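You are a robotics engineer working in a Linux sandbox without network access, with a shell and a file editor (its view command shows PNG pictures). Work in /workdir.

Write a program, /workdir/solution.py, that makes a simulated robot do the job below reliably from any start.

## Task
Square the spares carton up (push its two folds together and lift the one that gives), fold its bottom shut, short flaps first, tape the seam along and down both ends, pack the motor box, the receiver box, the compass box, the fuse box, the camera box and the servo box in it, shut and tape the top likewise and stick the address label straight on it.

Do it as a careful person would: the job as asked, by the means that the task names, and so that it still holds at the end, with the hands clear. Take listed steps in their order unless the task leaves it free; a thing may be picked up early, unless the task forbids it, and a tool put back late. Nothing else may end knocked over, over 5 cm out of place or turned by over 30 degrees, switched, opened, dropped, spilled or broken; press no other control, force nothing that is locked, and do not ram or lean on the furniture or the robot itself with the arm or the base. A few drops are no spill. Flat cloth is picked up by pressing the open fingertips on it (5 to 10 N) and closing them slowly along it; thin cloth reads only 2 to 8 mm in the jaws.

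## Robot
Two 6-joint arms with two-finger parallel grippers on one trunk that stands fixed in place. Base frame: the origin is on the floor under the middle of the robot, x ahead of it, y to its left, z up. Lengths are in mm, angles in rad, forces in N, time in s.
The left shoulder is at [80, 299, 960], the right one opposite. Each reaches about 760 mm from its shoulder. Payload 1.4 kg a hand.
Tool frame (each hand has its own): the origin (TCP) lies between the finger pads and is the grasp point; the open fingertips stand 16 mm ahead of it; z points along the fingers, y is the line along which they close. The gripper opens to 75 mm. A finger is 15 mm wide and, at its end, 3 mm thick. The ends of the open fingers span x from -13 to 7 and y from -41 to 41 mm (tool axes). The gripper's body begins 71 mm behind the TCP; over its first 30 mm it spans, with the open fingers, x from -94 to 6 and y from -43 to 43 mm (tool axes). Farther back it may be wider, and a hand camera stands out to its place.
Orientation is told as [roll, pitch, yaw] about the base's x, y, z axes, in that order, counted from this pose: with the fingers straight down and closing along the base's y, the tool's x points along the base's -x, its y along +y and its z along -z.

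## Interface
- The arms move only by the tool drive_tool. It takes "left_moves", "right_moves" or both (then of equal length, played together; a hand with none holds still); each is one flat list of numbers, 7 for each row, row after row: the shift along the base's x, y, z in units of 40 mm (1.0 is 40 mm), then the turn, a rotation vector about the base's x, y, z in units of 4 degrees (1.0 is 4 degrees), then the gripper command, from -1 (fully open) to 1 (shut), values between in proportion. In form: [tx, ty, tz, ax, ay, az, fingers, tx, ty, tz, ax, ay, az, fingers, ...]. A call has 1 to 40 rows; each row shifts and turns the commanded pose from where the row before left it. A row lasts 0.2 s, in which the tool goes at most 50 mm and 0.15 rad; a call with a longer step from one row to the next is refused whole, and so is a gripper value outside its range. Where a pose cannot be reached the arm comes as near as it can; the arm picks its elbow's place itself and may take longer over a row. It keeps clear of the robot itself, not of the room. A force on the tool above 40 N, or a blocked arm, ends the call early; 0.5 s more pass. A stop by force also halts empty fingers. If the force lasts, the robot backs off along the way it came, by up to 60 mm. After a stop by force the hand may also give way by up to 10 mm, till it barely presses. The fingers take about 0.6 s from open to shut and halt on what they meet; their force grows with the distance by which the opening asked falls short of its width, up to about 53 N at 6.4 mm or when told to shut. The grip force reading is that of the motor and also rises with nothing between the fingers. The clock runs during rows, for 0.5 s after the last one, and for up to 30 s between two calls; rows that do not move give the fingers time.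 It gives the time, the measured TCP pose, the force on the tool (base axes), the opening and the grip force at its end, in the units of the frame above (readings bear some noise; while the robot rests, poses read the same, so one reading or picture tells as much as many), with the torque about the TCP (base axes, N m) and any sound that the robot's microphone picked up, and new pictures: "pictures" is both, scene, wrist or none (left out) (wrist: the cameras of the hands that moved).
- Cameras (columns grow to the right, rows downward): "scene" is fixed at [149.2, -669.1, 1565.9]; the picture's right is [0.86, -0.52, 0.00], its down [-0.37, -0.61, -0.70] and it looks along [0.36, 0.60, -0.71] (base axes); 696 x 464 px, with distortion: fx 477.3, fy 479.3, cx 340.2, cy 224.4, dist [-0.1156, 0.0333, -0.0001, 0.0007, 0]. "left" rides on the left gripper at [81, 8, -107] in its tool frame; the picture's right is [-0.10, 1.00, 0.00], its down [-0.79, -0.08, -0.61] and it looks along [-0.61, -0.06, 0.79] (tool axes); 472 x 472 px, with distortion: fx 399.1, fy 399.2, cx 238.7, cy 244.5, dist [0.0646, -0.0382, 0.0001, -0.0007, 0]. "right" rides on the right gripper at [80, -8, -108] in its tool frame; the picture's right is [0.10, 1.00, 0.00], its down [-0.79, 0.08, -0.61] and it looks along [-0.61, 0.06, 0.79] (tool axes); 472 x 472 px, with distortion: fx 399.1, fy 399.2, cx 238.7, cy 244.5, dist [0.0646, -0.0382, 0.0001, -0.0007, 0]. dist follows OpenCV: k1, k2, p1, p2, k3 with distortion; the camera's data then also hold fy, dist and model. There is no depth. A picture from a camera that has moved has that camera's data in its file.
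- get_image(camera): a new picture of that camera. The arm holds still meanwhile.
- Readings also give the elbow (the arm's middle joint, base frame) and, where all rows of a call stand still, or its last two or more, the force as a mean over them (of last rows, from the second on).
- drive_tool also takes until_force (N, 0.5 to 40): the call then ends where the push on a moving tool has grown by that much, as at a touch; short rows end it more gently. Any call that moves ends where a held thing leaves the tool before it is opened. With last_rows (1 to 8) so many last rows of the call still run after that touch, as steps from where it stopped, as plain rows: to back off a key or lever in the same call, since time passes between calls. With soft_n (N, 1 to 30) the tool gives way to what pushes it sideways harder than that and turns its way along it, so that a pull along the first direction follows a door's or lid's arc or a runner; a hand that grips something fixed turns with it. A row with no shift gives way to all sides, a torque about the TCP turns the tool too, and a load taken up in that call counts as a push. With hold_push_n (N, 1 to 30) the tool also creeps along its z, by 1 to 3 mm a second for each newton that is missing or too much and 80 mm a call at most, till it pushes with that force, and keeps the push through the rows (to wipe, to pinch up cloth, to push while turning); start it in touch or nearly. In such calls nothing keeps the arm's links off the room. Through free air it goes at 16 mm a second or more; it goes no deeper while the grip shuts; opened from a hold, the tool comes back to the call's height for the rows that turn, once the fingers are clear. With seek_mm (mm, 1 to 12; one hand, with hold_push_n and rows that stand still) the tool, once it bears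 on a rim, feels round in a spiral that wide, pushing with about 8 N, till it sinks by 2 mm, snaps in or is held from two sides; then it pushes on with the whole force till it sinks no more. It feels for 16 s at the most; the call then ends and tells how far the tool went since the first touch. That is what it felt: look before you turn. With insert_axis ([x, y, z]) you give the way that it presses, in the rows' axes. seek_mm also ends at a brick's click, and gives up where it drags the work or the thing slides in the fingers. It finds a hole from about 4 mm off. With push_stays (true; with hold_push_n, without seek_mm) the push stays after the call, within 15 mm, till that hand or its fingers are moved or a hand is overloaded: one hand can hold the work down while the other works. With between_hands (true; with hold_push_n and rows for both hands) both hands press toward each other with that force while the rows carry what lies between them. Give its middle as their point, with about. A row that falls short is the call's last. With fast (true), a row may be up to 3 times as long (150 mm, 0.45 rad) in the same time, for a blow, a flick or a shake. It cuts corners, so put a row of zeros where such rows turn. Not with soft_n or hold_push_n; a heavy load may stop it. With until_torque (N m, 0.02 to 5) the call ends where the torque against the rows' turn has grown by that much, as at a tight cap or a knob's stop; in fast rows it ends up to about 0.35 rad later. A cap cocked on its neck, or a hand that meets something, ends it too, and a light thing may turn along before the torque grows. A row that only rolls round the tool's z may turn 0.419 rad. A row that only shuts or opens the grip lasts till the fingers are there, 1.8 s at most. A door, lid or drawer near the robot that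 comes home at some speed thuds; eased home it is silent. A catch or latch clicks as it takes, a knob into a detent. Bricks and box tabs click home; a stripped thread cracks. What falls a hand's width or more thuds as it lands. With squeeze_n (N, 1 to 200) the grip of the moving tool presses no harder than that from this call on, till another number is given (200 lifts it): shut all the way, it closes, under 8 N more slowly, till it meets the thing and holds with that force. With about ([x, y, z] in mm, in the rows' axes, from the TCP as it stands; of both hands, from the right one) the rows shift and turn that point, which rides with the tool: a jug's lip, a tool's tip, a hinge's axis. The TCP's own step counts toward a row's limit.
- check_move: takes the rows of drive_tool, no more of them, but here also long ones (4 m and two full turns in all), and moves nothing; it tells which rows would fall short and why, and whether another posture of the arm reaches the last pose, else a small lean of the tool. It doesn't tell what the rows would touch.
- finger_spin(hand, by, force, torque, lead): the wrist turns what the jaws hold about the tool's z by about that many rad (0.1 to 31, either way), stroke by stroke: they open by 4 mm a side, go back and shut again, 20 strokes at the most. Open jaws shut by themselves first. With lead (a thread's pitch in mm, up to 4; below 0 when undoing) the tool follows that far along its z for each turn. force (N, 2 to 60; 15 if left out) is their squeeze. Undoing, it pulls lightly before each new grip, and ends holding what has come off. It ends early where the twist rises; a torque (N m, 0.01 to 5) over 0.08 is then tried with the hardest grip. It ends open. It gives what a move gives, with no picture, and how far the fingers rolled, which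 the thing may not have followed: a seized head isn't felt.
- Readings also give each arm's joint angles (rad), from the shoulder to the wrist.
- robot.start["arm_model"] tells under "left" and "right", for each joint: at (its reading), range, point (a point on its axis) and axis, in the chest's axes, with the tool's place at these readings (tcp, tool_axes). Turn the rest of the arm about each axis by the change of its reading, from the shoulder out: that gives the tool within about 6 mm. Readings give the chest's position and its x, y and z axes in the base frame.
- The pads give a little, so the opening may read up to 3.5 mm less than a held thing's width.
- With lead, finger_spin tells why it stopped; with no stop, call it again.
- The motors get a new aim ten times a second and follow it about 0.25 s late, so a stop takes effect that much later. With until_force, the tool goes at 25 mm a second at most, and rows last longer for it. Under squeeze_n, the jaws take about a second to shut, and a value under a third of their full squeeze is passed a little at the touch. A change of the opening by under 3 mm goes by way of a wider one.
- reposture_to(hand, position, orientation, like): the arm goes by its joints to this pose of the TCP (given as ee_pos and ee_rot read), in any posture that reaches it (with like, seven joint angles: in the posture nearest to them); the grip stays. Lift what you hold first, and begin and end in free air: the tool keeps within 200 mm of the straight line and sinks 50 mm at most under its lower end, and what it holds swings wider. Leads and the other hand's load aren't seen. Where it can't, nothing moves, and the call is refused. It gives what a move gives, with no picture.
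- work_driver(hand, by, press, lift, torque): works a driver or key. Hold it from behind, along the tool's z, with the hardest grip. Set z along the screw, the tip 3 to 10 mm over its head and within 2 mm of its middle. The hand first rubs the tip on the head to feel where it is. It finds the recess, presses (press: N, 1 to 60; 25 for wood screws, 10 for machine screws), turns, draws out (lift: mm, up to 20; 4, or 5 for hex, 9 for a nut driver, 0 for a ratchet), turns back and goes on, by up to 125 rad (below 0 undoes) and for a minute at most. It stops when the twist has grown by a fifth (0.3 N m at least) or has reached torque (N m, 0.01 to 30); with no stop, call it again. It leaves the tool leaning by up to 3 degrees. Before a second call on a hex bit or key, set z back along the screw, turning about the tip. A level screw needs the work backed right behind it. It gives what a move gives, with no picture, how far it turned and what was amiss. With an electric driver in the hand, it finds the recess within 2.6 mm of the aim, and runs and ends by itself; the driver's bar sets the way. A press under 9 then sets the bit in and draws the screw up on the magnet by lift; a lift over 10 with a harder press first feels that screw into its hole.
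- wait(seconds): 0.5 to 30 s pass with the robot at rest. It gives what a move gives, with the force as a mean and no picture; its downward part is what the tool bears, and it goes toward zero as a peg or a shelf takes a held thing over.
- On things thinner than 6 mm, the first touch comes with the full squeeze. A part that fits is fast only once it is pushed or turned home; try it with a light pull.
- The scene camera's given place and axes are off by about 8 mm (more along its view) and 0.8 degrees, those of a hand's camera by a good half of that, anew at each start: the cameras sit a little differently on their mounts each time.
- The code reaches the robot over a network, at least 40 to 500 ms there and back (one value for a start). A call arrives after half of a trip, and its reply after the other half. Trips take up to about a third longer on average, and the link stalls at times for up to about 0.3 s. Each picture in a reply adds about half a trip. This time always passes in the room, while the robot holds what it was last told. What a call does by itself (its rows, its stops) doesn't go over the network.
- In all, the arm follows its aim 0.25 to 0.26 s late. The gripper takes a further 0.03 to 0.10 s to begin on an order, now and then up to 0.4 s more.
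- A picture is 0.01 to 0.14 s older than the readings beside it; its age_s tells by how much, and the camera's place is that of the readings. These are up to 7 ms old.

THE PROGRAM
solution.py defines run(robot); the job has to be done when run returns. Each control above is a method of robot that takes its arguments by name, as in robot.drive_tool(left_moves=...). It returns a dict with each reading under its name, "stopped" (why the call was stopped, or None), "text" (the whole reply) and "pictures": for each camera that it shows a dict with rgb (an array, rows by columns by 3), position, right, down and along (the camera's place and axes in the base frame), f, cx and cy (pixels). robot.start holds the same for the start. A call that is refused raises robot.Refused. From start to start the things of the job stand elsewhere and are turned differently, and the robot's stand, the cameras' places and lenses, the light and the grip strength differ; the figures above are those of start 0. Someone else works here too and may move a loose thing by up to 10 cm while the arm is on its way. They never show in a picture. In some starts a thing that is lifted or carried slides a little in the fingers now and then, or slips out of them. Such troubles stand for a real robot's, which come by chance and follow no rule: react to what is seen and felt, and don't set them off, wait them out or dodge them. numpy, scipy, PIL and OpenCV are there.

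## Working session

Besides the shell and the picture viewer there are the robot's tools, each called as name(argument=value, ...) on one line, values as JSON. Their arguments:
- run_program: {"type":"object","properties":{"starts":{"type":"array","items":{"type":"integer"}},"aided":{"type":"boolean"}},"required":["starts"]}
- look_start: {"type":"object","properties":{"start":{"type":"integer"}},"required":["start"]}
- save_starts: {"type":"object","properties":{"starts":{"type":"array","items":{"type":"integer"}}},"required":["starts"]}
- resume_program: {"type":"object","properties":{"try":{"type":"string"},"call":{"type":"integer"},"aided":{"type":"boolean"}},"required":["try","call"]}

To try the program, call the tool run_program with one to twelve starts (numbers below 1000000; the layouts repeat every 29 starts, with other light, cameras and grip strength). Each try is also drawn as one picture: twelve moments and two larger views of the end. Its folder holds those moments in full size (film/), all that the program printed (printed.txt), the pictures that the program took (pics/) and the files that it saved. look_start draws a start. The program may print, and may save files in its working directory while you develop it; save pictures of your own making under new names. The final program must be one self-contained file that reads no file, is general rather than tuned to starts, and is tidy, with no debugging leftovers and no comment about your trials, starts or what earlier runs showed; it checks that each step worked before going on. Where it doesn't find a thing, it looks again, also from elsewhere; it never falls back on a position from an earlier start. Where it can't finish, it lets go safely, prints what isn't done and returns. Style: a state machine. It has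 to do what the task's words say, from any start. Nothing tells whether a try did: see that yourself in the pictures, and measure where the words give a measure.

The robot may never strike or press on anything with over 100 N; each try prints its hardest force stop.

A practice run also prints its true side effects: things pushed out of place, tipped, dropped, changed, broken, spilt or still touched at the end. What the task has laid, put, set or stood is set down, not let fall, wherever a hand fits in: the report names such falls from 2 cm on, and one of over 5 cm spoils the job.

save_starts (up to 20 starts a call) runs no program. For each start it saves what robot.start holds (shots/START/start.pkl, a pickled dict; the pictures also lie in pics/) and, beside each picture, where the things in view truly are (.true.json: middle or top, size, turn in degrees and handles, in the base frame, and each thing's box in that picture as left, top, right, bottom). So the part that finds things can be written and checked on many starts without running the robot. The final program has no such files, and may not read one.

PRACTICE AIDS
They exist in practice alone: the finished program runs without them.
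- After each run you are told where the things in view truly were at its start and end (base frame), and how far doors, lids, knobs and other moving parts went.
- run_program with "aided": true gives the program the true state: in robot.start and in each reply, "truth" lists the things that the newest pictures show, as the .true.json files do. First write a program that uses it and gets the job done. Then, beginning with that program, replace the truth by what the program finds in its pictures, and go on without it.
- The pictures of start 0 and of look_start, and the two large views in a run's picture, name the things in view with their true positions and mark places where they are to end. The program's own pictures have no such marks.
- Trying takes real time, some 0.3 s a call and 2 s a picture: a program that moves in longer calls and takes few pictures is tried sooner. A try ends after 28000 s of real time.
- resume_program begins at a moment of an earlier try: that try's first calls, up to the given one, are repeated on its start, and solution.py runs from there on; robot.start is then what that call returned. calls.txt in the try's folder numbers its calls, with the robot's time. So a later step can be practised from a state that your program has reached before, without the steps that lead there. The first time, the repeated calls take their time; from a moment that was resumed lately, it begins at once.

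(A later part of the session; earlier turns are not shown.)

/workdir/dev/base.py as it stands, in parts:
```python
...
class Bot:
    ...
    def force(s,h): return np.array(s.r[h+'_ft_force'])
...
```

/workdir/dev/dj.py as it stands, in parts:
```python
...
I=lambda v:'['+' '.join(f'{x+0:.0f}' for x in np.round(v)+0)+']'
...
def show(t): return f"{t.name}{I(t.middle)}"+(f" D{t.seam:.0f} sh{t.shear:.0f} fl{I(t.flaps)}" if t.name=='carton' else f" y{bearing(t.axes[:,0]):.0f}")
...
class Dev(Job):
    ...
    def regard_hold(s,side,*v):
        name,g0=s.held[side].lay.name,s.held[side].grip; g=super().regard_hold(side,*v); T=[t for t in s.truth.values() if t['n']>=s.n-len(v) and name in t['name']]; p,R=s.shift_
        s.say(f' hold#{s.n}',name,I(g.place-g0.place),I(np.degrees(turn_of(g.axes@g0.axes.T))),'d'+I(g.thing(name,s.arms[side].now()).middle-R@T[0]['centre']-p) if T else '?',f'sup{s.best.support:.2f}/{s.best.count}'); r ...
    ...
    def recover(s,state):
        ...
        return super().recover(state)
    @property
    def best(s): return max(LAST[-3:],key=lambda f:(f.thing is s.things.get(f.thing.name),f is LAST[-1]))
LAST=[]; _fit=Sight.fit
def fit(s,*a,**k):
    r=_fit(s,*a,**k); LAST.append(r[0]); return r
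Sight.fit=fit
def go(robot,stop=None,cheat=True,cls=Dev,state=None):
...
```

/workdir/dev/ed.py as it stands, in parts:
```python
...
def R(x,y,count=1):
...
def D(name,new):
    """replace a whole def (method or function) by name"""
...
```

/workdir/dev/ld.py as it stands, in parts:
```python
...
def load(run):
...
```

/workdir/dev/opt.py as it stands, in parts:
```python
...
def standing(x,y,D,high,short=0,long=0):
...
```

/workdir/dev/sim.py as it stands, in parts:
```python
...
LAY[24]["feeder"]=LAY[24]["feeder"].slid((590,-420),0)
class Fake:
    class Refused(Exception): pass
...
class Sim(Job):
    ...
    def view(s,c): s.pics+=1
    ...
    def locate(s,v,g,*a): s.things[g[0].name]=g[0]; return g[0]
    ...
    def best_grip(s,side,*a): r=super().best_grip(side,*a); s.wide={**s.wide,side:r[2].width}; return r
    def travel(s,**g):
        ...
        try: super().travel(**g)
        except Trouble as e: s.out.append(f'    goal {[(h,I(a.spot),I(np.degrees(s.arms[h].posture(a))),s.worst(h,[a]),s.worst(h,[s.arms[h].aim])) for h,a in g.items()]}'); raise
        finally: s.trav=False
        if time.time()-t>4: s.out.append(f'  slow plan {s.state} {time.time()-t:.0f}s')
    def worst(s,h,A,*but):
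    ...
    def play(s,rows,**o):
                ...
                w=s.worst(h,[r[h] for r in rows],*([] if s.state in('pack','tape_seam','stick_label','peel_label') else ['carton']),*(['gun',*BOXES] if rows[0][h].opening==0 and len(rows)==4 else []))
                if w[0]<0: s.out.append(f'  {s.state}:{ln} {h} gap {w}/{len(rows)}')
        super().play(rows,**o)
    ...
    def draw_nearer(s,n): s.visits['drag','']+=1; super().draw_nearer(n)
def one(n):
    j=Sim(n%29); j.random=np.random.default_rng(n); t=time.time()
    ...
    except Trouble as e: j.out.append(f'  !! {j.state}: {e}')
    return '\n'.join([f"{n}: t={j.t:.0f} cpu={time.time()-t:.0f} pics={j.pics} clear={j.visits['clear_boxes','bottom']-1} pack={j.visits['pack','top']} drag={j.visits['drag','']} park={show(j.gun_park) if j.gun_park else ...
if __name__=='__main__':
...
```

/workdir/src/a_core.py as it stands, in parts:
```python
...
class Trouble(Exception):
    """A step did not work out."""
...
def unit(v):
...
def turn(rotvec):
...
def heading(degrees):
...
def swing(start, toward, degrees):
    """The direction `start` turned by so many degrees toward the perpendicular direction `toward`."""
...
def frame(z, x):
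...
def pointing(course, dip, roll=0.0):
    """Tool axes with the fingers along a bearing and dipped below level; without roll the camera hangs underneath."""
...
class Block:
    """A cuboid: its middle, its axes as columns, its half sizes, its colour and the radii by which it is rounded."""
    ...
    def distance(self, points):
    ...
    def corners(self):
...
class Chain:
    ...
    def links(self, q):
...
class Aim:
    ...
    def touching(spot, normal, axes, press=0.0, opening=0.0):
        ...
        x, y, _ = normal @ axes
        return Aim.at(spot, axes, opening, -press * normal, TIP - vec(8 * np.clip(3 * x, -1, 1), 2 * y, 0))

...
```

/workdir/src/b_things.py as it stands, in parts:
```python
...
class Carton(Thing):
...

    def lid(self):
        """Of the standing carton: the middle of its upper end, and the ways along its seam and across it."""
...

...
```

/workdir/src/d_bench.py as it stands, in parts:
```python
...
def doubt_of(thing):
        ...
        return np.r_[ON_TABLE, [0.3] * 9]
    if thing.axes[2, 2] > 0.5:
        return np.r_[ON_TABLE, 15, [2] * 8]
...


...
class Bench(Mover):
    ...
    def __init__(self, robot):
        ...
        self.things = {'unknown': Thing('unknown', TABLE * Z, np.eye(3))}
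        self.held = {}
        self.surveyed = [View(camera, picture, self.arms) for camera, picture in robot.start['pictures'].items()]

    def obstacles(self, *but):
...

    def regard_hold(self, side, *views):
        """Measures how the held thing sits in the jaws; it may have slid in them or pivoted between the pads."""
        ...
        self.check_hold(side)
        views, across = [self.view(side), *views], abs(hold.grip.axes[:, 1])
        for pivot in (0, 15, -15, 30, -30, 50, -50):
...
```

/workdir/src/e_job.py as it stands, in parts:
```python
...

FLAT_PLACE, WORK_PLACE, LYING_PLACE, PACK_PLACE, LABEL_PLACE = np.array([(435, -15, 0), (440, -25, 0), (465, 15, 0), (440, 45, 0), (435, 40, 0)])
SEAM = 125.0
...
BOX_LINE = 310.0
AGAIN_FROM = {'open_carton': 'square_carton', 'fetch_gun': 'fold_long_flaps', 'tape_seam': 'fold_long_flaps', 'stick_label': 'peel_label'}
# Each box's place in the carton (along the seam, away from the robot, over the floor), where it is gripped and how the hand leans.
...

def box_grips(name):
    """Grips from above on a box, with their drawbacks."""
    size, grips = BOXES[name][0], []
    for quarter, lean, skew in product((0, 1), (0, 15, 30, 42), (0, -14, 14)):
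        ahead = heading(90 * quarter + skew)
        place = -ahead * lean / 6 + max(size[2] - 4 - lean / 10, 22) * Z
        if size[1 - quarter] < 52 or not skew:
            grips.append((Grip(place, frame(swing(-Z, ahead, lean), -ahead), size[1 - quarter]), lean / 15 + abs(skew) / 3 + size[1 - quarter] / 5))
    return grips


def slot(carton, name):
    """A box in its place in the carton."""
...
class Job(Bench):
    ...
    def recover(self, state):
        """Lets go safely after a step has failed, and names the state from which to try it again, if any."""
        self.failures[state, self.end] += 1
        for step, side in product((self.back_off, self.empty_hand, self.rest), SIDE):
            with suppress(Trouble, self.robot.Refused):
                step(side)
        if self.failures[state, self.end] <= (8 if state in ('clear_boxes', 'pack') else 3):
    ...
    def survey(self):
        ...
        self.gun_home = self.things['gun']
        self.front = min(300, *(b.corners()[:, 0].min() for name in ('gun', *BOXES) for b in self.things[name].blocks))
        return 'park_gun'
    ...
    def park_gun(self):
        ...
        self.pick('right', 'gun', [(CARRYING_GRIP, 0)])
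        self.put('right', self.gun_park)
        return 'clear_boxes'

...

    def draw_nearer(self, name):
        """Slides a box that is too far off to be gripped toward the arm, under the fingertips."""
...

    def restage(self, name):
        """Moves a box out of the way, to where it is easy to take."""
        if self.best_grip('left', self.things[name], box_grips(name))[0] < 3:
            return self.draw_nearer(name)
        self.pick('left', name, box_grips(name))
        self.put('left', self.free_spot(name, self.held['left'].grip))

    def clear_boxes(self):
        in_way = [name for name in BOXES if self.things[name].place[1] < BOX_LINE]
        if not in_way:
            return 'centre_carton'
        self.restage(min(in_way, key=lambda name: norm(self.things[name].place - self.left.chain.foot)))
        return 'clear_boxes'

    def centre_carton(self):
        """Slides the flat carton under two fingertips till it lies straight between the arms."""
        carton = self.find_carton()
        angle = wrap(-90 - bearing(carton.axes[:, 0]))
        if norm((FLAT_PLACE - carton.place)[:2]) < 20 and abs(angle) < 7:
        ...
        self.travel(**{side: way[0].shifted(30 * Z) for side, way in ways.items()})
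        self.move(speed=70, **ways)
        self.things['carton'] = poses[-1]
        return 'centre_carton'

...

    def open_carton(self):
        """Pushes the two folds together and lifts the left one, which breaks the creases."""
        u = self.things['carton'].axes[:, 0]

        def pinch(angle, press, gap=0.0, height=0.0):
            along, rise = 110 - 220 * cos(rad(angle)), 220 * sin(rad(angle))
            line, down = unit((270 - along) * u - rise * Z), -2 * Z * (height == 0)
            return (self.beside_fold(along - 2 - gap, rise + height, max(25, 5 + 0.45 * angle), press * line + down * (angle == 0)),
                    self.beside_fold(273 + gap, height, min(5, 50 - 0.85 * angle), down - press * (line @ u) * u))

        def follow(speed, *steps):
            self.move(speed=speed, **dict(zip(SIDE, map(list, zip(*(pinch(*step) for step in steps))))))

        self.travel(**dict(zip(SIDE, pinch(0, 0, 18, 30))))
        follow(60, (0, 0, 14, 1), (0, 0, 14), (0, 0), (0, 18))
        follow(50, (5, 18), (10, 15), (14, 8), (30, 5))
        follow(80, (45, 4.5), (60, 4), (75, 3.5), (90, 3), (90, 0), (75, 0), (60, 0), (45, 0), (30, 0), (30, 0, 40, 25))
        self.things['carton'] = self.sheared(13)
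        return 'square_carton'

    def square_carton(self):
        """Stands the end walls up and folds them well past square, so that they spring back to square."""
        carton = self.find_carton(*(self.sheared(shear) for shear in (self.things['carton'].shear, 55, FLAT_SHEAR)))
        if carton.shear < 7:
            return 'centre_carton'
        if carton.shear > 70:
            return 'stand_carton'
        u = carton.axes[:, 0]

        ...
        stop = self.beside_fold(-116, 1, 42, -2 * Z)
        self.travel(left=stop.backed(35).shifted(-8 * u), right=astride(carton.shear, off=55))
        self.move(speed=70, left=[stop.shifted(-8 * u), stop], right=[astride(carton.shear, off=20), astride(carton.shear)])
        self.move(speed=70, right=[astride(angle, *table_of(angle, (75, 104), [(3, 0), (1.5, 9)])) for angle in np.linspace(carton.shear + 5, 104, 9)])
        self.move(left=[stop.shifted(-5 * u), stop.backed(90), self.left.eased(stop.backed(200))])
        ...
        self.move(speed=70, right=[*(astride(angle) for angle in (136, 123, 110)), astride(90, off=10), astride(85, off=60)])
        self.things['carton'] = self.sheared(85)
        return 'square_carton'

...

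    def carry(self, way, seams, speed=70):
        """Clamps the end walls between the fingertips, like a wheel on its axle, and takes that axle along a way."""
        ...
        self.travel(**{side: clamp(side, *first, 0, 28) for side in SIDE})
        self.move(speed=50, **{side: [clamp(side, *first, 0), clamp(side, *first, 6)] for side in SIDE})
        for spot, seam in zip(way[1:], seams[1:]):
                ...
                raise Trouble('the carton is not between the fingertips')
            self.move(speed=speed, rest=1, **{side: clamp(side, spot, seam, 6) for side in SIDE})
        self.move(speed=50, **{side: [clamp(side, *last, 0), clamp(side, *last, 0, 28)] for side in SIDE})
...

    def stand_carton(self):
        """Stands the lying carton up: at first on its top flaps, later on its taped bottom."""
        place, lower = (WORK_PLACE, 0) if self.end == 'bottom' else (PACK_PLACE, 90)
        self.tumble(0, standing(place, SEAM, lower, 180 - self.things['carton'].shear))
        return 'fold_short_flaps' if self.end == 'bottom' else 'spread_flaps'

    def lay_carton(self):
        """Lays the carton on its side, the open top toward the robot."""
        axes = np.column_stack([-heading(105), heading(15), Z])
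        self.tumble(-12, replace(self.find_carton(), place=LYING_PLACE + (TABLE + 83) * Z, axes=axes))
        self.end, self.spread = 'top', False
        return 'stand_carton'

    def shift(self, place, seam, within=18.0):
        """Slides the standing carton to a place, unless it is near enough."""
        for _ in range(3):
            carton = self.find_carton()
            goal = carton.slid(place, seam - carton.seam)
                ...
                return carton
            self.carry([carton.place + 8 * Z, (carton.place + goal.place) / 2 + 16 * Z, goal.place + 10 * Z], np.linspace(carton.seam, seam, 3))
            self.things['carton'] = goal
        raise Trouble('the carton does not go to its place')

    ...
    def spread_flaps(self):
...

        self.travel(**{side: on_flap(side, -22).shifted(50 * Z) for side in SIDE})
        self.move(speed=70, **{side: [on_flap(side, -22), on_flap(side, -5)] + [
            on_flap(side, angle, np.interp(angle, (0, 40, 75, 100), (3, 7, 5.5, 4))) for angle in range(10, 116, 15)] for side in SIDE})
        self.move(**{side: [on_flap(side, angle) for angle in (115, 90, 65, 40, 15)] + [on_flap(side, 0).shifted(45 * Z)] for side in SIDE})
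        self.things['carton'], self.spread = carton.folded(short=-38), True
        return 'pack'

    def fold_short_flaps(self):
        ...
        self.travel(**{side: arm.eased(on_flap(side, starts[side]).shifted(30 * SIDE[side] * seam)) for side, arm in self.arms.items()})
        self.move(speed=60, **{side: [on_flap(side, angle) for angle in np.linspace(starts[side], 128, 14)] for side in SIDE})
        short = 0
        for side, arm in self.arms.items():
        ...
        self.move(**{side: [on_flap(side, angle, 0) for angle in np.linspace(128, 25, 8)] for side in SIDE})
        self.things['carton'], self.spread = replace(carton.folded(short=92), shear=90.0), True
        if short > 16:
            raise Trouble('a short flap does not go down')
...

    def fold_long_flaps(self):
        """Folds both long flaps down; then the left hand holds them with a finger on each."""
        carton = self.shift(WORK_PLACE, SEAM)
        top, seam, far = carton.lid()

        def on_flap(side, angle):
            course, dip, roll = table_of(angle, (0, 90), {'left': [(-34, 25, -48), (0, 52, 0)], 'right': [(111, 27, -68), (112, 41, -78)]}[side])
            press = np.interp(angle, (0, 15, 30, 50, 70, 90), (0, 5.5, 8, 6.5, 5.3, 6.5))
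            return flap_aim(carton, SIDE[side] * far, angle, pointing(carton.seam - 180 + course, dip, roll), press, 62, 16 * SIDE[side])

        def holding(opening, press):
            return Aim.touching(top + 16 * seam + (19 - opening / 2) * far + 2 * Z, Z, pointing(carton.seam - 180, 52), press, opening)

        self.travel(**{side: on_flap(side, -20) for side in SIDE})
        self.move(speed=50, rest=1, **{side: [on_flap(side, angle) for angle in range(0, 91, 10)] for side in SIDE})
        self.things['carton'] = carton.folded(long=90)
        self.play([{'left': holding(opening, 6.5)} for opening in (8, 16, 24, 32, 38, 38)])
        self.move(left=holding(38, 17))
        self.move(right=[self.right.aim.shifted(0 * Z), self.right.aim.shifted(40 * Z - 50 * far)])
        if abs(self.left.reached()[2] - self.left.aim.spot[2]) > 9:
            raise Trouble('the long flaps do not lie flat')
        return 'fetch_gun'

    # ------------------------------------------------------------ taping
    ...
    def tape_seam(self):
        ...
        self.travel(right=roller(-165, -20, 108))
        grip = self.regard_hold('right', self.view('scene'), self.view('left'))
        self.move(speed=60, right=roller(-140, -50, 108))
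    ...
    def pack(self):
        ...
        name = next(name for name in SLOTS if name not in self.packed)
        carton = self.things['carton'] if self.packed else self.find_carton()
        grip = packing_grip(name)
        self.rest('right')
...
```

View /workdir/v/a.png

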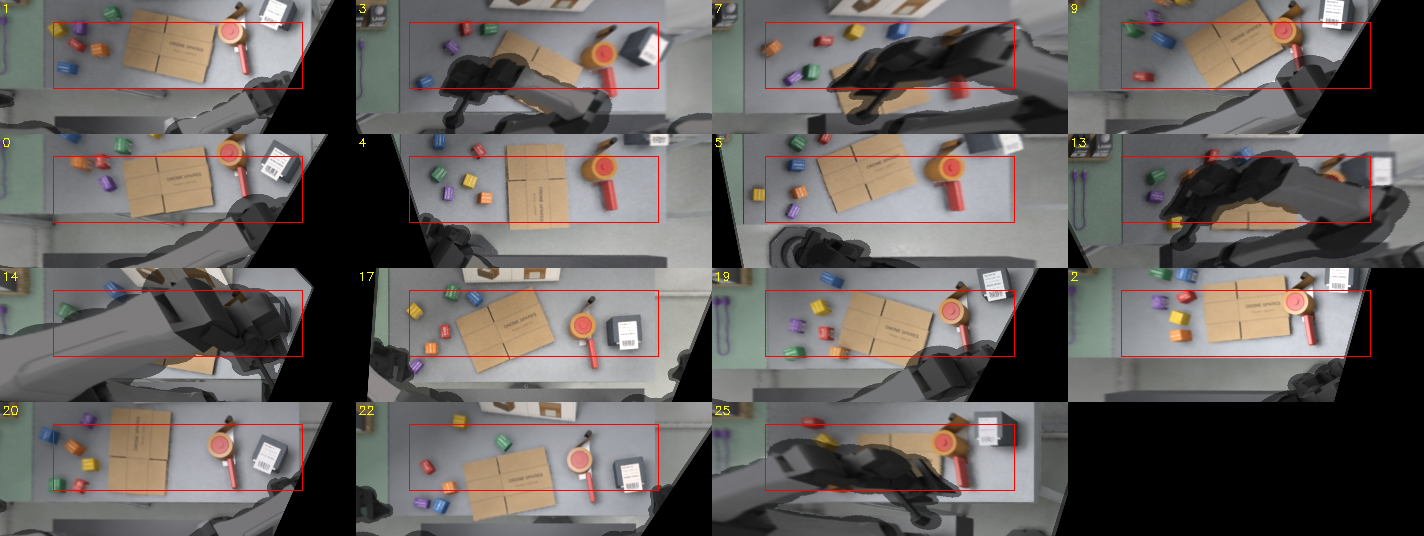

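```bash
cd /workdir; python3 - <<'E'
import sys; sys.path.insert(0,'dev')
from ed import *
R("self.front = min(300, *(b.corners()[:, 0].min() for name in ('gun', *BOXES) for b in self.things[name].blocks))",
  "self.front = min(b.corners()[:, 0].min() + 25 * (name == 'carton') for name in ('carton', 'gun', *BOXES) for b in self.things[name].blocks)")
D('open_carton','''
    def open_carton(self):
        """Pushes the two folds together and lifts the left one, which breaks the creases."""
        u = self.things['carton'].axes[:, 0]

        def pinch(angle, press, gap=0.0, height=0.0, rock=0.0):
            along, rise = 110 - 220 * cos(rad(angle)), 220 * sin(rad(angle))
            line, down = unit((270 - along) * u - rise * Z), -2 * Z * (height == 0)
            return (self.beside_fold(along - 2 - gap, rise + height, max(25, 5 + 0.45 * angle) - rock, press * line + down * (angle == 0)),
                    self.beside_fold(273 + gap, height, min(5, 50 - 0.85 * angle), down - press * (line @ u) * u))

        def follow(speed, *steps):
            self.move(speed=speed, **dict(zip(SIDE, map(list, zip(*(pinch(*step) for step in steps))))))

        self.travel(**dict(zip(SIDE, pinch(0, 0, 18, 30))))
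        self.expect(*(self.sheared(shear) for shear in (15, FLAT_SHEAR, 40)))
        follow(60, (0, 0, 14, 1), (0, 0, 14), (0, 0), (0, 18), (8, 18))
        for press in (27, 31):
            follow(70, (10, press), (10, press, 0, 0, 17), (12, press), (14, 10), (30, 5), (38, 4))
            if norm(self.left.reached() - self.right.reached()) < 375:
                break
            follow(70, (25, 5), (12, 10))
        else:
            follow(60, (0, 8), (0, 0))
            raise Trouble('the folds do not give')
        follow(80, (48, 4.5), (60, 4), (75, 3.5), (90, 3), (90, 0), (75, 0), (60, 0), (45, 0), (30, 0), (22, 0), (22, 0, 40, 25))
        return 'square_carton'
''')
R("""        carton = self.find_carton(*(self.sheared(shear) for shear in (self.things['carton'].shear, 55, FLAT_SHEAR)))
""","""        carton = self.find_carton()
""")
R("""        self.travel(left=stop.backed(35).shifted(-8 * u), right=astride(carton.shear, off=55))
""","""        self.travel(left=stop.backed(35).shifted(-8 * u), right=astride(carton.shear, off=55))
        self.expect(*(self.sheared(shear) for shear in (85, 55, 20)))
""")
R("""        self.things['carton'] = self.sheared(85)
""","")
D('find_carton','''
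    def expect(self, carton, *others):
        """Notes how the carton should come out of a step, and how else it might."""
        self.things['carton'], self.guesses = carton, [carton, *others]

    def find_carton(self):
        """Measures the carton with all three cameras, unless nothing has happened to it since it was last measured."""
        for attempt in range(3):
            if self.guesses:
                views = [self.gaze(side, self.guesses[0].place, 340, afresh=attempt > 0) for side in SIDE]
                if self.locate([*views, self.view('scene')], self.guesses):
                    self.guesses = []
        if self.guesses:
            raise Trouble('the carton does not look as it should')
        return self.things['carton']
''')
R("""        self.held = {}
""","""        self.held = {}
        self.guesses = []
""")
R("""        if not in_way:
            return 'centre_carton'
""","""        if not in_way:
            self.expect(self.things['carton'])
            return 'centre_carton'
""")
R("""        self.move(speed=70, **ways)
        self.things['carton'] = poses[-1]
""","""        self.expect(poses[-1], poses[3], carton)
        self.move(speed=70, **ways)
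""")
R("""        self.failures[state, self.end] += 1
""","""        self.failures[state, self.end] += 1
        if 'carton' in self.things and not self.guesses:
            self.expect(self.things['carton'])
""")
R("clamp(side, *first, 6)]","clamp(side, *first, 8)]")
R("clamp(side, spot, seam, 6)","clamp(side, spot, seam, 8)")
D('tumble','''
    def tumble(self, carton, reach, offset, goal):
        """Lifts the carton by its near side, so that it swings a quarter turn, and sets it down as the goal."""
        seam, far = heading(carton.seam), heading(goal.seam - 90)
        axle, end = carton.place - reach * heading(carton.seam - 90) + offset * Z, goal.place + (reach + 5) * Z + offset * far
        high = TABLE + 14 + max(norm(np.cross(b.corners() - axle, seam), axis=1).max() for b in carton.blocks)
        self.expect(goal, carton.slid(end + reach * far, goal.seam - carton.seam), goal.slid(axle, carton.seam - goal.seam), carton)
        self.carry([axle, vec(*axle[:2], high), vec(*end[:2], high) - 25 * far, end], [carton.seam, carton.seam, goal.seam, goal.seam])
''')
D('stand_carton','''
    def stand_carton(self):
        """Stands the lying carton up: at first on its top flaps, later on its taped bottom."""
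        if not self.find_carton().lying:
            return 'fold_short_flaps' if self.end == 'bottom' else 'spread_flaps'
        place, lower = (WORK_PLACE, 0) if self.end == 'bottom' else (PACK_PLACE, 90)
        carton = self.shift(LYING_PLACE, 98, 66)
        self.tumble(carton, 54, 0, standing(place, SEAM - 3, lower, 180 - carton.shear))
        return 'stand_carton'
''')
D('lay_carton','''
    def lay_carton(self):
        """Lays the carton on its side, the open top toward the robot."""
        carton = self.find_carton()
        if carton.lying:
            self.end, self.spread = 'top', False
            return 'stand_carton'
        axes = np.column_stack([-heading(105), heading(15), Z])
        self.tumble(carton, 44, -12, replace(carton, place=LYING_PLACE + (TABLE + 83) * Z, axes=axes))
        return 'lay_carton'
''')
R("""            self.carry([carton.place + 8 * Z, (carton.place + goal.place) / 2 + 16 * Z, goal.place + 10 * Z], np.linspace(carton.seam, seam, 3))
            self.things['carton'] = goal
""","""            self.expect(goal, carton)
            self.carry([carton.place + 8 * Z, (carton.place + goal.place) / 2 + 16 * Z, goal.place + 10 * Z], np.linspace(carton.seam, seam, 3))
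""")
R("Slides the standing carton to a place","Slides the carton to a place")
R("(465, 15, 0)","(460, 30, 0)")
R("""    def lid(self):""","""    @property
    def lying(self):
        return self.axes[2, 2] > 0.5

    def lid(self):""")
R("if thing.axes[2, 2] > 0.5:","if thing.lying:")
R("""        self.things['carton'], self.spread = carton.folded(short=-38), True
        return 'pack'""","""        return 'pack'""")
R("""        self.travel(**{side: on_flap(side, -22).shifted(50 * Z) for side in SIDE})
""","""        self.travel(**{side: on_flap(side, -22).shifted(50 * Z) for side in SIDE})
        self.expect(carton.folded(short=-38), carton)
        self.spread = True
""")
R("""        self.things['carton'], self.spread = replace(carton.folded(short=92), shear=90.0), True
""","""        self.spread = True
""")
R("""        self.move(speed=60, **{side: [on_flap(side, angle) for angle in np.linspace(starts[side], 128, 14)] for side in SIDE})
""","""        self.expect(replace(carton.folded(short=92), shear=90.0), carton.folded(short=45), carton)
        self.move(speed=60, **{side: [on_flap(side, angle) for angle in np.linspace(starts[side], 128, 14)] for side in SIDE})
""")
R("""        return Aim.at(spot, axes, opening, -press * normal, TIP - vec(8 * np.clip(3 * x, -1, 1), 2 * y, 0))""",
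"""        return Aim.at(spot, axes, opening, -press * normal, TIP - vec(8 * np.clip(3 * x, -1, 1), 2 * y + opening / 2 * np.clip(10 * y, -1, 1), 0))""")
D('fold_long_flaps','''
    def fold_long_flaps(self):
        """Folds both long flaps down; then the left hand holds them with a finger on each."""
        carton = self.shift(WORK_PLACE, SEAM - 3)
        top, seam, far = carton.lid()

        def on_flap(side, angle):
            course, dip, roll = table_of(angle, (0, 90), {'left': [(-34, 25, -48), (0, 52, -14)], 'right': [(111, 27, -68), (112, 41, -78)]}[side])
            press = np.interp(angle, (0, 15, 30, 50, 70, 90), (0, 5.5, 8, 6.5, 5.3, 6.5))
            return flap_aim(carton, SIDE[side] * far, angle, pointing(carton.seam - 180 + course, dip, roll), press, 62, 16 * SIDE[side])

        self.travel(**{side: on_flap(side, -20) for side in SIDE})
        self.expect(*(carton.folded(long=angle) for angle in (90, 50, 15)))
        self.move(speed=50, rest=1, **{side: [on_flap(side, angle) for angle in range(0, 91, 10)] for side in SIDE})
        pressing, beyond = self.left.aim, np.clip((self.left.reached() - top) @ far, 12, 34)
        openings = np.linspace(0, beyond + 20, 6)[[1, 2, 3, 4, 5, 5]]
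        self.play([{'left': Aim.touching(pressing.spot, Z, pressing.axes, 6.5, opening)} for opening in openings])
        self.move(left=Aim.touching(top + 16 * seam + (beyond / 2 - 10) * far + 2 * Z, Z, pointing(carton.seam - 180, 52), 17, openings[-1]))
        self.move(right=[self.right.aim.shifted(0 * Z), self.right.aim.shifted(40 * Z - 50 * far)])
        if abs(self.left.reached()[2] - self.left.aim.spot[2]) > 9:
            raise Trouble('the long flaps do not lie flat')
        return 'fetch_gun'
''')
R("""        self.put('right', self.gun_park)
        return 'lay_carton'""","""        self.expect(self.things['carton'], self.things['carton'].folded(long=50))
        self.put('right', self.gun_park)
        return 'lay_carton'""")
D('draw_nearer','')
D('restage','''
    def restage(self, name):
        """Moves a box out of the way, to where it is easy to take; or first the neighbour that hems it in."""
        box = self.things[name]
        names = sorted((other for other in BOXES if other in self.things), key=lambda other: norm(self.things[other].place - box.place))
        name = next((other for other in names if self.best_grip('left', self.things[other], box_grips(other))[0] > 2), name)
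        self.pick('left', name, box_grips(name))
        self.put('left', self.free_spot(name, self.held['left'].grip))
''')
D('box_grips','''
def box_grips(name):
    """Grips from above on a box, with their drawbacks; the more the hand leans, the farther it reaches."""
    size, grips = BOXES[name][0], []
    for quarter, lean, skew in product((0, 1), (0, 15, 30, 42, 48, 53), (0, -14, 14)):
        ahead = heading(90 * quarter + skew)
        place = -ahead * np.interp(lean, (0, 42, 53), (0, 7, size[quarter] / 2 - 2)) + max(size[2] - 4 - lean / 10, 22, lean - 25) * Z
        if size[1 - quarter] < 52 or not skew:
            drawback = lean / 15 + max(lean - 42, 0) / 3 + abs(skew) / 3 + size[1 - quarter] / 5
            grips.append((Grip(place, frame(swing(-Z, ahead, lean), -ahead), size[1 - quarter]), drawback))
    return grips
''')
R("""    def regard_hold(self, side, *views):""","""    def regard_hold(self, side, *cameras):""")
R("""views, across = [self.view(side), *views], abs""","""views, across = [self.view(camera) for camera in (side, 'scene', *cameras)], abs""")
R("""self.regard_hold('right', self.view('scene'), self.view('left'))""","""self.regard_hold('right', 'left')""")
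R("t['n']>=s.n-len(v) and","t['n']>=s.n-len(v)-1 and")
R("""        carton = self.things['carton'] if self.packed else self.find_carton()
""","""        carton = self.find_carton()
""")
E
sed -i '/def draw_nearer/d' dev/sim.py; grep -n "'open_carton': 'square" src/e_job.py; (time python3 dev/sim.py all) > /tmp/sim.txt 2>&1; cut -c1-150 /tmp/sim.txt | grep -v "fold_short_flaps.*gap" | head -120
```

```text
10:AGAIN_FROM = {'open_carton': 'square_carton', 'fetch_gun': 'fold_long_flaps', 'tape_seam': 'fold_long_flaps', 'stick_label': 'peel_label'}
0: t=781 cpu=50 pics=143 clear=3 pack=7 drag=0 park=gun[416 -458 769] y71 skew=-25
  slow plan lay_carton 7s
    goal [('left', '[365 165 802]', '[-3 23 163 -56 -32 -40]', (25, 'cam', 0), (25, 'cam', 0)), ('right', '[515 -75 802]', '[8 56 85 8 65 6]', (-2, 'f
    goal [('left', '[365 95 802]', '[-20 26 161 -61 -17 -52]', (-3, 'finger', 0), (84, 'tip', 0)), ('right', '[515 -145 802]', '[0 58 79 30 68 -13]', 
1: t=754 cpu=43 pics=133 clear=1 pack=7 drag=0 park=gun[438 -461 769] y64 skew=0
  slow plan lay_carton 7s
    goal [('left', '[365 165 802]', '[-1 22 164 -55 -31 -39]', (25, 'cam', 0), (25, 'cam', 0)), ('right', '[515 -75 802]', '[7 58 83 5 64 6]', (-2, 'f
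    goal [('left', '[365 95 802]', '[-19 25 161 -61 -16 -50]', (-5, 'finger', 0), (69, 'tip', 0)), ('right', '[515 -145 802]', '[-1 60 77 27 67 -12]',
2: t=309 cpu=9 pics=67 clear=4 pack=0 drag=0 park=gun[436 -449 769] y59 skew=None
    goal [('left', '[520 44 979]', '[-11 69 13 82 -66 26]', (28, 'tip', 0), (39, 'tip', 0)), ('right', '[360 -94 979]', '[33 -30 152 0 20 -79]', (32, 
    goal [('left', '[520 44 979]', '[-11 69 13 82 -66 26]', (28, 'tip', 0), (38, 'tip', 0)), ('right', '[360 -94 979]', '[33 -30 152 0 20 -79]', (32, 
    goal [('left', '[520 44 979]', '[-11 69 13 82 -66 26]', (28, 'tip', 0), (59, 'tip', 0)), ('right', '[360 -94 979]', '[33 -30 152 0 20 -79]', (32, 
    goal [('left', '[520 44 979]', '[-11 69 13 82 -66 26]', (28, 'tip', 0), (38, 'tip', 0)), ('right', '[360 -94 979]', '[33 -30 152 0 20 -79]', (32, 
3: t=732 cpu=41 pics=137 clear=2 pack=6 drag=0 park=gun[253 -450 769] y56 skew=-20
    goal [('left', '[328 71 859]', '[-30 -6 157 -22 -11 -55]', (0, 'finger', 0), (79, 'tip', 0)), ('right', '[477 -168 859]', '[-5 48 85 41 69 -21]', 
    goal [('left', '[365 165 802]', '[-2 22 164 -58 -34 -38]', (25, 'cam', 0), (25, 'cam', 0)), ('right', '[515 -75 802]', '[7 58 83 8 65 6]', (-2, 'f
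    goal [('left', '[365 95 802]', '[-20 24 161 -64 -19 -50]', (-3, 'finger', 0), (69, 'tip', 0)), ('right', '[515 -145 802]', '[-2 60 76 30 68 -13]',
    goal [('right', '[383 -388 831]', '[1 34 171 -84 -44 118]', (3, 'fore', 0), (80, 'cam', 0))]
    goal [('right', '[383 -388 831]', '[1 34 171 -84 -44 118]', (3, 'fore', 0), (89, 'upper', 0))]
    goal [('right', '[383 -388 831]', '[1 34 171 -84 -44 118]', (3, 'fore', 0), (88, 'upper', 0))]
    goal [('right', '[383 -388 831]', '[1 34 171 -84 -44 118]', (3, 'fore', 0), (89, 'upper', 0))]
4: t=790 cpu=43 pics=146 clear=3 pack=7 drag=0 park=gun[413 -451 769] y33 skew=0
  slow plan stand_carton 6s
  slow plan lay_carton 7s
    goal [('left', '[365 165 802]', '[-2 15 159 -33 -32 -35]', (31, 'cam', 0), (31, 'cam', 0)), ('right', '[515 -75 802]', '[7 58 85 8 64 6]', (-2, 'f
    goal [('left', '[365 95 802]', '[-22 16 158 -39 -17 -47]', (-4, 'finger', 0), (68, 'tip', 0)), ('right', '[515 -145 802]', '[-2 60 78 31 68 -13]',
5: t=753 cpu=46 pics=133 clear=1 pack=7 drag=0 park=gun[418 -486 769] y32 skew=0
  slow plan stand_carton 5s
  slow plan lay_carton 9s
    goal [('left', '[365 165 802]', '[-3 21 165 -61 -32 -38]', (25, 'cam', 0), (25, 'cam', 0)), ('right', '[515 -75 802]', '[7 55 87 7 63 2]', (-2, 'f
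    goal [('left', '[365 95 802]', '[-21 24 163 -67 -16 -50]', (-5, 'finger', 0), (64, 'tip', 0)), ('right', '[515 -145 802]', '[-1 57 80 29 66 -17]',
6: t=756 cpu=46 pics=133 clear=1 pack=7 drag=0 park=gun[326 -443 769] y56 skew=0
  slow plan stand_carton 6s
  slow plan lay_carton 7s
    goal [('left', '[365 165 802]', '[-2 21 162 -57 -34 -37]', (25, 'cam', 0), (25, 'cam', 0)), ('right', '[515 -75 802]', '[8 54 89 2 65 5]', (-2, 'f
    goal [('left', '[365 95 802]', '[-20 24 160 -62 -19 -48]', (-5, 'finger', 0), (58, 'tip', 0)), ('right', '[515 -145 802]', '[-1 56 83 24 68 -14]',
7: t=749 cpu=45 pics=133 clear=2 pack=6 drag=0 park=gun[261 -479 769] y32 skew=0
  clear_boxes:166 left limit -0.00 row 0/2 [234 521 738] q[59 17 147 -2 -20 32]
  clear_boxes:166 left limit -0.00 row 0/4 [234 521 738] q[59 17 147 -2 -20 32]
  slow plan stand_carton 4s
  slow plan lay_carton 7s
    goal [('left', '[365 165 802]', '[-2 23 163 -55 -35 -43]', (25, 'cam', 0), (25, 'cam', 0)), ('right', '[515 -75 802]', '[7 59 79 13 65 7]', (-2, '
    goal [('left', '[365 95 802]', '[-20 26 161 -61 -21 -54]', (-5, 'finger', 0), (80, 'upper', 0)), ('right', '[515 -145 802]', '[-1 61 72 35 68 -12]
8: t=314 cpu=10 pics=65 clear=3 pack=0 drag=0 park=gun[383 -454 769] y54 skew=None
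    goal [('left', '[520 44 979]', '[-11 68 14 74 -65 20]', (27, 'tip', 0), (40, 'tip', 0)), ('right', '[360 -94 979]', '[30 -27 150 -8 22 -80]', (32,
    goal [('left', '[520 44 979]', '[-11 68 14 74 -65 20]', (27, 'tip', 0), (53, 'tip', 0)), ('right', '[360 -94 979]', '[30 -27 150 -8 22 -80]', (32,
    goal [('left', '[520 44 979]', '[-11 68 14 74 -65 20]', (27, 'tip', 0), (59, 'tip', 0)), ('right', '[360 -94 979]', '[30 -27 150 -8 22 -80]', (32,
    goal [('left', '[520 44 979]', '[-11 68 14 74 -65 20]', (27, 'tip', 0), (34, 'tip', 0)), ('right', '[360 -94 979]', '[30 -27 150 -8 22 -80]', (32,
9: t=795 cpu=43 pics=143 clear=1 pack=9 drag=0 park=gun[399 -455 769] y62 skew=10
  slow plan stand_carton 6s
  slow plan lay_carton 5s
    goal [('left', '[365 165 802]', '[-3 24 162 -64 -37 -36]', (25, 'cam', 0), (25, 'cam', 0)), ('right', '[515 -75 802]', '[8 58 81 6 67 0]', (-2, 'f
  slow plan turn_for_label 6s
10: t=754 cpu=46 pics=133 clear=1 pack=7 drag=0 park=gun[331 -473 769] y53 skew=10
  slow plan stand_carton 6s
  lay_carton:280 left limit -0.09 row 7/9 [308 64 865] q[-29 -2 162 -41 -16 -47]
  slow plan lay_carton 7s
    goal [('left', '[365 165 802]', '[-4 22 161 -61 -30 -33]', (25, 'cam', 0), (25, 'cam', 0)), ('right', '[515 -75 802]', '[8 59 80 10 61 7]', (-2, '
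  slow plan turn_for_label 6s
11: t=757 cpu=43 pics=138 clear=1 pack=8 drag=0 park=gun[435 -504 769] y26 skew=5
  slow plan lay_carton 8s
    goal [('left', '[365 165 802]', '[-1 22 165 -55 -33 -36]', (25, 'cam', 0), (25, 'cam', 0)), ('right', '[515 -75 802]', '[8 56 86 10 64 5]', (-2, '
    goal [('left', '[365 95 802]', '[-19 25 163 -62 -18 -48]', (-3, 'finger', 0), (58, 'tip', 0)), ('right', '[515 -145 802]', '[-1 58 79 32 67 -14]',
12: t=770 cpu=48 pics=138 clear=1 pack=8 drag=0 park=gun[450 -446 769] y55 skew=0
  slow plan stand_carton 6s
  slow plan lay_carton 9s
    goal [('left', '[365 165 802]', '[-1 18 161 -39 -35 -40]', (28, 'cam', 0), (28, 'cam', 0)), ('right', '[515 -75 802]', '[8 56 88 6 65 9]', (-2, 'f
    goal [('left', '[365 95 802]', '[-20 20 159 -46 -20 -52]', (-5, 'finger', 0), (76, 'tip', 0)), ('right', '[515 -145 802]', '[-1 58 82 28 68 -10]',
13: t=774 cpu=46 pics=138 clear=3 pack=6 drag=0 park=gun[334 -443 769] y58 skew=10
  slow plan lay_carton 8s
    goal [('left', '[365 165 802]', '[-2 22 163 -60 -34 -40]', (25, 'cam', 0), (25, 'cam', 0)), ('right', '[515 -75 802]', '[9 58 83 5 61 10]', (-2, '
  slow plan turn_for_label 8s
14: t=769 cpu=37 pics=138 clear=3 pack=6 drag=0 park=gun[306 -444 769] y65 skew=20
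  pack:457 left limit -0.01 row 3/5 [279 526 740] q[45 28 119 33 -1 11]
  pack:457 left limit -0.01 row 0/4 [279 526 740] q[45 28 119 33 -1 11]
    goal [('left', '[365 165 802]', '[-3 22 164 -55 -33 -40]', (25, 'cam', 0), (25, 'cam', 0)), ('right', '[515 -75 802]', '[7 58 82 8 63 2]', (-2, 'f
  stick_label:529 right gap (-2, 'fbase', 8)/9
  stick_label:537 right gap (-4, 'fbase', 0)/3
15: t=281 cpu=11 pics=62 clear=3 pack=0 drag=0 park=gun[351 -458 769] y54 skew=None
  slow plan stand_carton 6s
    goal [('left', '[520 44 979]', '[-12 68 13 81 -61 25]', (29, 'tip', 0), (57, 'finger', 0)), ('right', '[360 -94 979]', '[32 -26 150 0 19 -74]', (3
    goal [('left', '[520 44 979]', '[-12 68 13 81 -61 25]', (29, 'tip', 0), (60, 'tip', 0)), ('right', '[360 -94 979]', '[32 -26 150 0 19 -74]', (32, 
    goal [('left', '[520 44 979]', '[-12 68 13 81 -61 25]', (29, 'tip', 0), (63, 'tip', 0)), ('right', '[360 -94 979]', '[32 -26 150 0 19 -74]', (32, 
    goal [('left', '[520 44 979]', '[-12 68 13 81 -61 25]', (29, 'tip', 0), (52, 'tip', 0)), ('right', '[360 -94 979]', '[32 -26 150 0 19 -74]', (32, 
16: t=791 cpu=42 pics=143 clear=3 pack=7 drag=0 park=gun[388 -438 769] y43 skew=0
  slow plan lay_carton 7s
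    goal [('left', '[365 165 802]', '[-2 23 163 -55 -31 -39]', (25, 'cam', 0), (25, 'cam', 0)), ('right', '[515 -75 802]', '[7 59 80 11 63 5]', (-2, '
    goal [('left', '[365 95 802]', '[-19 26 160 -60 -17 -50]', (-5, 'finger', 0), (80, 'upper', 0)), ('right', '[515 -145 802]', '[-1 61 73 33 66 -13]
17: t=764 cpu=40 pics=133 clear=1 pack=7 drag=0 park=gun[564 -461 769] y46 skew=10
  slow plan lay_carton 7s
    goal [('left', '[365 165 802]', '[-3 23 163 -61 -31 -42]', (25, 'cam', 0), (25, 'cam', 0)), ('right', '[515 -75 802]', '[6 57 83 9 65 6]', (-2, 'f
  slow plan turn_for_label 6s
  peel_label:507 right gap (-1, 'cam', 4)/17
18: t=817 cpu=45 pics=153 clear=5 pack=7 drag=0 park=gun[393 -405 769] y35 skew=5
  slow plan lay_carton 8s
    goal [('left', '[365 165 802]', '[-2 23 160 -58 -37 -39]', (25, 'cam', 0), (25, 'cam', 0)), ('right', '[515 -75 802]', '[7 56 87 4 68 3]', (-2, 'f
    goal [('left', '[365 95 802]', '[-20 26 157 -64 -23 -50]', (-3, 'finger', 0), (68, 'tip', 0)), ('right', '[515 -145 802]', '[-1 58 79 27 71 -17]',
19: t=310 cpu=12 pics=67 clear=4 pack=0 drag=0 park=gun[369 -444 769] y42 skew=None
  slow plan stand_carton 6s
    goal [('left', '[520 44 979]', '[-11 62 27 73 -63 19]', (32, 'tip', 0), (59, 'finger', 0)), ('right', '[360 -94 979]', '[31 -28 151 -8 20 -75]', (
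    goal [('left', '[520 44 979]', '[-11 62 27 73 -63 19]', (32, 'tip', 0), (47, 'tip', 0)), ('right', '[360 -94 979]', '[31 -28 151 -8 20 -75]', (32,
    goal [('left', '[520 44 979]', '[-11 62 27 73 -63 19]', (32, 'tip', 0), (39, 'tip', 0)), ('right', '[360 -94 979]', '[31 -28 151 -8 20 -75]', (32,
    goal [('left', '[520 44 979]', '[-11 62 27 73 -63 19]', (32, 'tip', 0), (42, 'tip', 0)), ('right', '[360 -94 979]', '[31 -28 151 -8 20 -75]', (32,
20: t=772 cpu=38 pics=136 clear=0 pack=8 drag=0 park=gun[566 -495 769] y42 skew=35
  slow plan stand_carton 5s
  slow plan lay_carton 7s
    goal [('left', '[365 165 802]', '[-3 23 163 -60 -34 -33]', (25, 'cam', 0), (25, 'cam', 0)), ('right', '[515 -75 802]', '[8 56 86 12 66 4]', (-2, '
  peel_label:503 right limit -0.03 row 1/2 [357 -400 825] q[-50 25 159 -44 55 51]
  peel_label:505 right limit -0.01 row 0/3 [364 -398 822] q[-49 27 159 -47 54 53]
  stick_label:529 right gap (-7, 'body', 8)/9
  stick_label:537 right gap (-9, 'fbase', 0)/3
  stick_label:538 right gap (-7, 'fbase', 0)/8
21: t=744 cpu=41 pics=133 clear=1 pack=7 drag=0 park=gun[310 -462 769] y72 skew=0
    goal [('left', '[328 71 859]', '[-31 -3 160 -37 -5 -57]', (-10, 'cam', 0), (83, 'upper', 0)), ('right', '[477 -168 859]', '[-5 47 87 39 67 -16]', 
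    goal [('left', '[365 165 802]', '[-4 22 163 -63 -28 -41]', (25, 'cam', 0), (25, 'cam', 0)), ('right', '[515 -75 802]', '[6 57 85 6 63 11]', (-2, '
    goal [('left', '[365 95 802]', '[-21 25 160 -67 -13 -52]', (-5, 'finger', 0), (74, 'tip', 0)), ('right', '[515 -145 802]', '[-2 59 78 27 67 -8]', 
22: t=788 cpu=41 pics=138 clear=1 pack=8 drag=0 park=gun[561 -461 769] y52 skew=-5
  slow plan stand_carton 6s
  slow plan lay_carton 6s
    goal [('left', '[365 165 802]', '[-2 23 162 -54 -34 -38]', (25, 'cam', 0), (25, 'cam', 0)), ('right', '[515 -75 802]', '[7 56 88 1 64 3]', (-2, 'f
```

```bash
cd /workdir; python3 - <<'E'
import sys; sys.path.insert(0,'dev')
from ed import *
D('torques','''
    def torques(self, q, point, force):
        """What the joints must give, in one or many postures, for a force that is exerted at a point of the tool frame."""
        places, axes = self.links(q)
        spot, level = places[-1] + axes[-1] @ point, axes[0][..., 1]
        joints = zip([self.foot, *places[:4], places[3]], [Z, level, level, level, axes[2][..., 2], axes[3][..., 0]])
        return np.stack([np.cross(shaft, spot - pivot) @ force for pivot, shaft in joints], -1)
''')
D('motors','''
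    def motors(self, aim):
        """The joint command with which the soft arm rests at the aim, and its margin to the limits."""
        q, margin = self.chain.posture(aim.place, aim.axes)
        loads = [(aim.point, aim.force), (self.load.middle, self.load.weight * Z)]
        command = q + sum(self.chain.torques(q, point, force) / STIFFNESS for point, force in loads if force.any())
        return command, np.minimum(margin, joint_margin(command))
''')
D('margin','''
    def margin(self, aim):
        """How far the command for an aim stays from the joints' limits and from the trunk; below zero it cannot be given."""
        q, margin = self.motors(aim)
        middles, radii = self.nominal.balls(q, aim.opening)
        room = np.min([(b.distance(middles) - radii)[:, 5:].min(1) for b in TRUNK], 0)
        return np.minimum(margin, room.reshape(np.shape(margin)) / 100)
''')
R('''    def plan(self, side, goal, room=28):''','''    def roomy(self, side, aim, blocks=(), most=30):
        """The aim, turned about its spot by as little as keeps the arm well within its limits and clear of the blocks."""
        arm, best = self.arms[side], np.zeros(3)
        for scale in most * 0.4 ** np.arange(3):
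            turns = best + scale * LATTICE
            turns = turns[norm(turns, axis=1) <= most]
            many = Aim.at(aim.spot, turn(rad(turns)) @ aim.axes, aim.opening, aim.force, aim.point)
            middles, radii = arm.chain.balls(arm.posture(many), aim.opening)
            gaps = np.min([middles[..., 2] - TABLE, *(b.distance(middles) for b in blocks)], 0) - radii
            room = np.minimum(150 * arm.margin(many), gaps[:, radii > 10].min(1))
            best = turns[np.argmax(np.minimum(room, 14) + 2 * np.minimum(room, 6) - norm(turns, axis=1) / 3)]
        return Aim.at(aim.spot, turn(rad(best)) @ aim.axes, aim.opening, aim.force, aim.point)

    def plan(self, side, goal, room=28):''')
R('''GLOBE = ''','''LATTICE = np.array(list(product(np.linspace(-1, 1, 7), repeat=3)))
GLOBE = ''')
R("""            return self.arms[side].eased(Aim.touching(spot + (113 + gap) * out, out, axes, press), 20)
""","""            slab = Block(spot, frame(out, Z), vec(150, 150, 113))
            axes = self.roomy(side, Aim.touching(spot + (113 + gap) * out, out, axes, press), [slab]).axes
            return Aim.touching(spot + (113 + gap) * out, out, axes, press)
""")
R("clamp(side, *first, 0, 28)","clamp(side, *first, 0, 22)")
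R("clamp(side, *last, 0, 28)","clamp(side, *last, 0, 22)")
R("""            return flap_aim(carton, SIDE[side] * far, angle, pointing(carton.seam - 180 + course, dip, roll), press, 62, 16 * SIDE[side])""",
"""            aim = flap_aim(carton, SIDE[side] * far, angle, pointing(carton.seam - 180 + course, dip, roll), press, 62, 16 * SIDE[side])
            return self.arms[side].eased(aim, 20)""")
E
python3 - <<'E'
s=open('/workdir/dev/sim.py').read()
s=s.replace("def one(n):","    def recover(s,state): s.out.append(f'  !! {state}: {sys.exc_info()[1]}')\ndef one(n):")
s=s.replace("""except Trouble as e: s.out.append(f'    goal {[(h,I(a.spot),I(np.degrees(s.arms[h].posture(a))),s.worst(h,[a]),s.worst(h,[s.arms[h].aim])) for h,a in g.items()]}'); raise""",
"""except Trouble as e: s.out+=[f'    goal {h} {I(a.spot)} q{I(np.degrees(s.arms[h].posture(a)))} m{s.arms[h].margin(a):.2f} {s.worst(h,[a])} {s.worst(h,[s.arms[h].aim])}' for h,a in g.items() if a is not s.arms[h].aim][:1]; raise""")
s=s.replace(" drag={j.visits['drag','']} park={show(j.gun_park) if j.gun_park else ''}","").replace("time.time()-t>4","time.time()-t>5").replace("class Fake:","import e_job; e_job.print=lambda *a:0\nclass Fake:")
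open('/workdir/dev/sim.py','w').write(s)
E
python3 dev/sim.py 0 2 3 10 21 8 | cut -c1-150
```

```text
0: t=589 cpu=38 pics=114 clear=3 pack=7 skew=None
  slow plan stand_carton 6s
  fold_short_flaps:367 left gap (-12, 'wrist', 8)/11
  slow plan lay_carton 7s
  fold_short_flaps:367 left gap (-10, 'wrist', 8)/11
    goal left [368 159 802] q[-4 24 162 -56 -31 -41] m0.19 (28, 'cam', 0) (28, 'cam', 0)
  !! fold_long_flaps: no free way for the right arm
2: t=351 cpu=24 pics=72 clear=4 pack=0 skew=None
  slow plan stand_carton 7s
  fold_short_flaps:367 left gap (-12, 'wrist', 8)/11
    goal left [331 66 859] q[-23 6 153 -28 -25 -43] m0.07 (-4, 'finger', 0) (79, 'upper', 0)
  !! lay_carton: no free way for the left arm
3: t=568 cpu=33 pics=104 clear=2 pack=6 skew=None
  slow plan stand_carton 6s
  fold_short_flaps:367 left gap (-12, 'wrist', 8)/11
  slow plan lay_carton 7s
  fold_short_flaps:367 left gap (-10, 'wrist', 8)/11
    goal left [368 159 802] q[-3 22 163 -59 -33 -39] m0.21 (28, 'cam', 0) (28, 'cam', 0)
  !! fold_long_flaps: no free way for the right arm
10: t=150 cpu=12 pics=37 clear=1 pack=0 skew=None
    goal left [381 193 823] q[10 27 142 -32 -61 -7] m0.47 (62, 'cam', 0) (62, 'cam', 0)
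  !! stand_carton: no free way for the right arm
21: t=559 cpu=34 pics=104 clear=1 pack=7 skew=None
  slow plan stand_carton 6s
  fold_short_flaps:367 left gap (-13, 'wrist', 8)/11
  slow plan lay_carton 8s
  fold_short_flaps:367 left gap (-10, 'wrist', 8)/11
    goal left [368 159 802] q[-5 22 162 -63 -27 -42] m0.23 (28, 'cam', 0) (28, 'cam', 0)
  !! fold_long_flaps: no free way for the right arm
8: t=208 cpu=12 pics=50 clear=3 pack=0 skew=None
    goal left [381 193 823] q[12 29 138 -31 -66 -12] m0.38 (62, 'cam', 0) (62, 'cam', 0)
  !! stand_carton: no free way for the right arm
```

```bash
cd /workdir; python3 - <<'E'
import sys; sys.path.insert(0,'dev')
from ed import *
R("def carry(self, way, seams, speed=70):","def carry(self, way, seams, outcomes):")
R("self.move(speed=speed, rest=1, **{side: clamp(side, spot, seam, 8)","self.move(speed=70, rest=1, **{side: clamp(side, spot, seam, 8)")
R("""        self.travel(**{side: clamp(side, *first, 0, 22) for side in SIDE})
""","""        self.travel(**{side: clamp(side, *first, 0, 22) for side in SIDE})
        self.expect(*outcomes)
""")
R("""        self.expect(goal, carton.slid(end + reach * far, goal.seam - carton.seam), goal.slid(axle, carton.seam - goal.seam), carton)
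        self.carry([axle, vec(*axle[:2], high), vec(*end[:2], high) - 25 * far, end], [carton.seam, carton.seam, goal.seam, goal.seam])
""","""        self.carry([axle, vec(*axle[:2], high), vec(*end[:2], high) - 25 * far, end], [carton.seam, carton.seam, goal.seam, goal.seam],
                   [goal, carton.slid(end + reach * far, goal.seam - carton.seam), goal.slid(axle, carton.seam - goal.seam), carton])
""")
R("""            self.expect(goal, carton)
            self.carry([carton.place + 8 * Z, (carton.place + goal.place) / 2 + 16 * Z, goal.place + 10 * Z], np.linspace(carton.seam, seam, 3))
""","""            way = [carton.place + 8 * Z, (carton.place + goal.place) / 2 + 16 * Z, goal.place + 10 * Z]
            self.carry(way, np.linspace(carton.seam, seam, 3), [goal, carton])
""")
R("""            axes = self.roomy(side, Aim.touching(spot + (113 + gap) * out, out, axes, press), [slab]).axes
""","""            axes = self.roomy(side, Aim.touching(spot + (113 + gap) * out, out, axes, press), [slab]).axes
""")
s=open('dev/sim.py').read().replace("if w[0]<0: s.out","if w[0]<-14*(s.state=='fold_short_flaps'): s.out"); open('dev/sim.py','w').write(s)
E
python3 dev/sim.py 0 2 3 10 21 8 | cut -c1-150
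cat > solution.py <<'E'
import sys; sys.path.insert(0,'/workdir/dev')
from dj import *
def run(robot): go(robot,cheat=False)
E
```

```text
0: t=785 cpu=24 pics=143 clear=3 pack=7 skew=-25
2: t=836 cpu=20 pics=153 clear=4 pack=8 skew=0
3: t=718 cpu=19 pics=131 clear=2 pack=6 skew=-20
    goal right [383 -388 831] q[1 34 171 -84 -44 118] m-0.00 (3, 'fore', 0) (83, 'cam', 0)
  !! peel_label: a place is out of reach of the right arm
10: t=757 cpu=22 pics=133 clear=1 pack=7 skew=10
21: t=757 cpu=20 pics=133 clear=1 pack=7 skew=0
8: t=824 cpu=20 pics=146 clear=3 pack=7 skew=0
```

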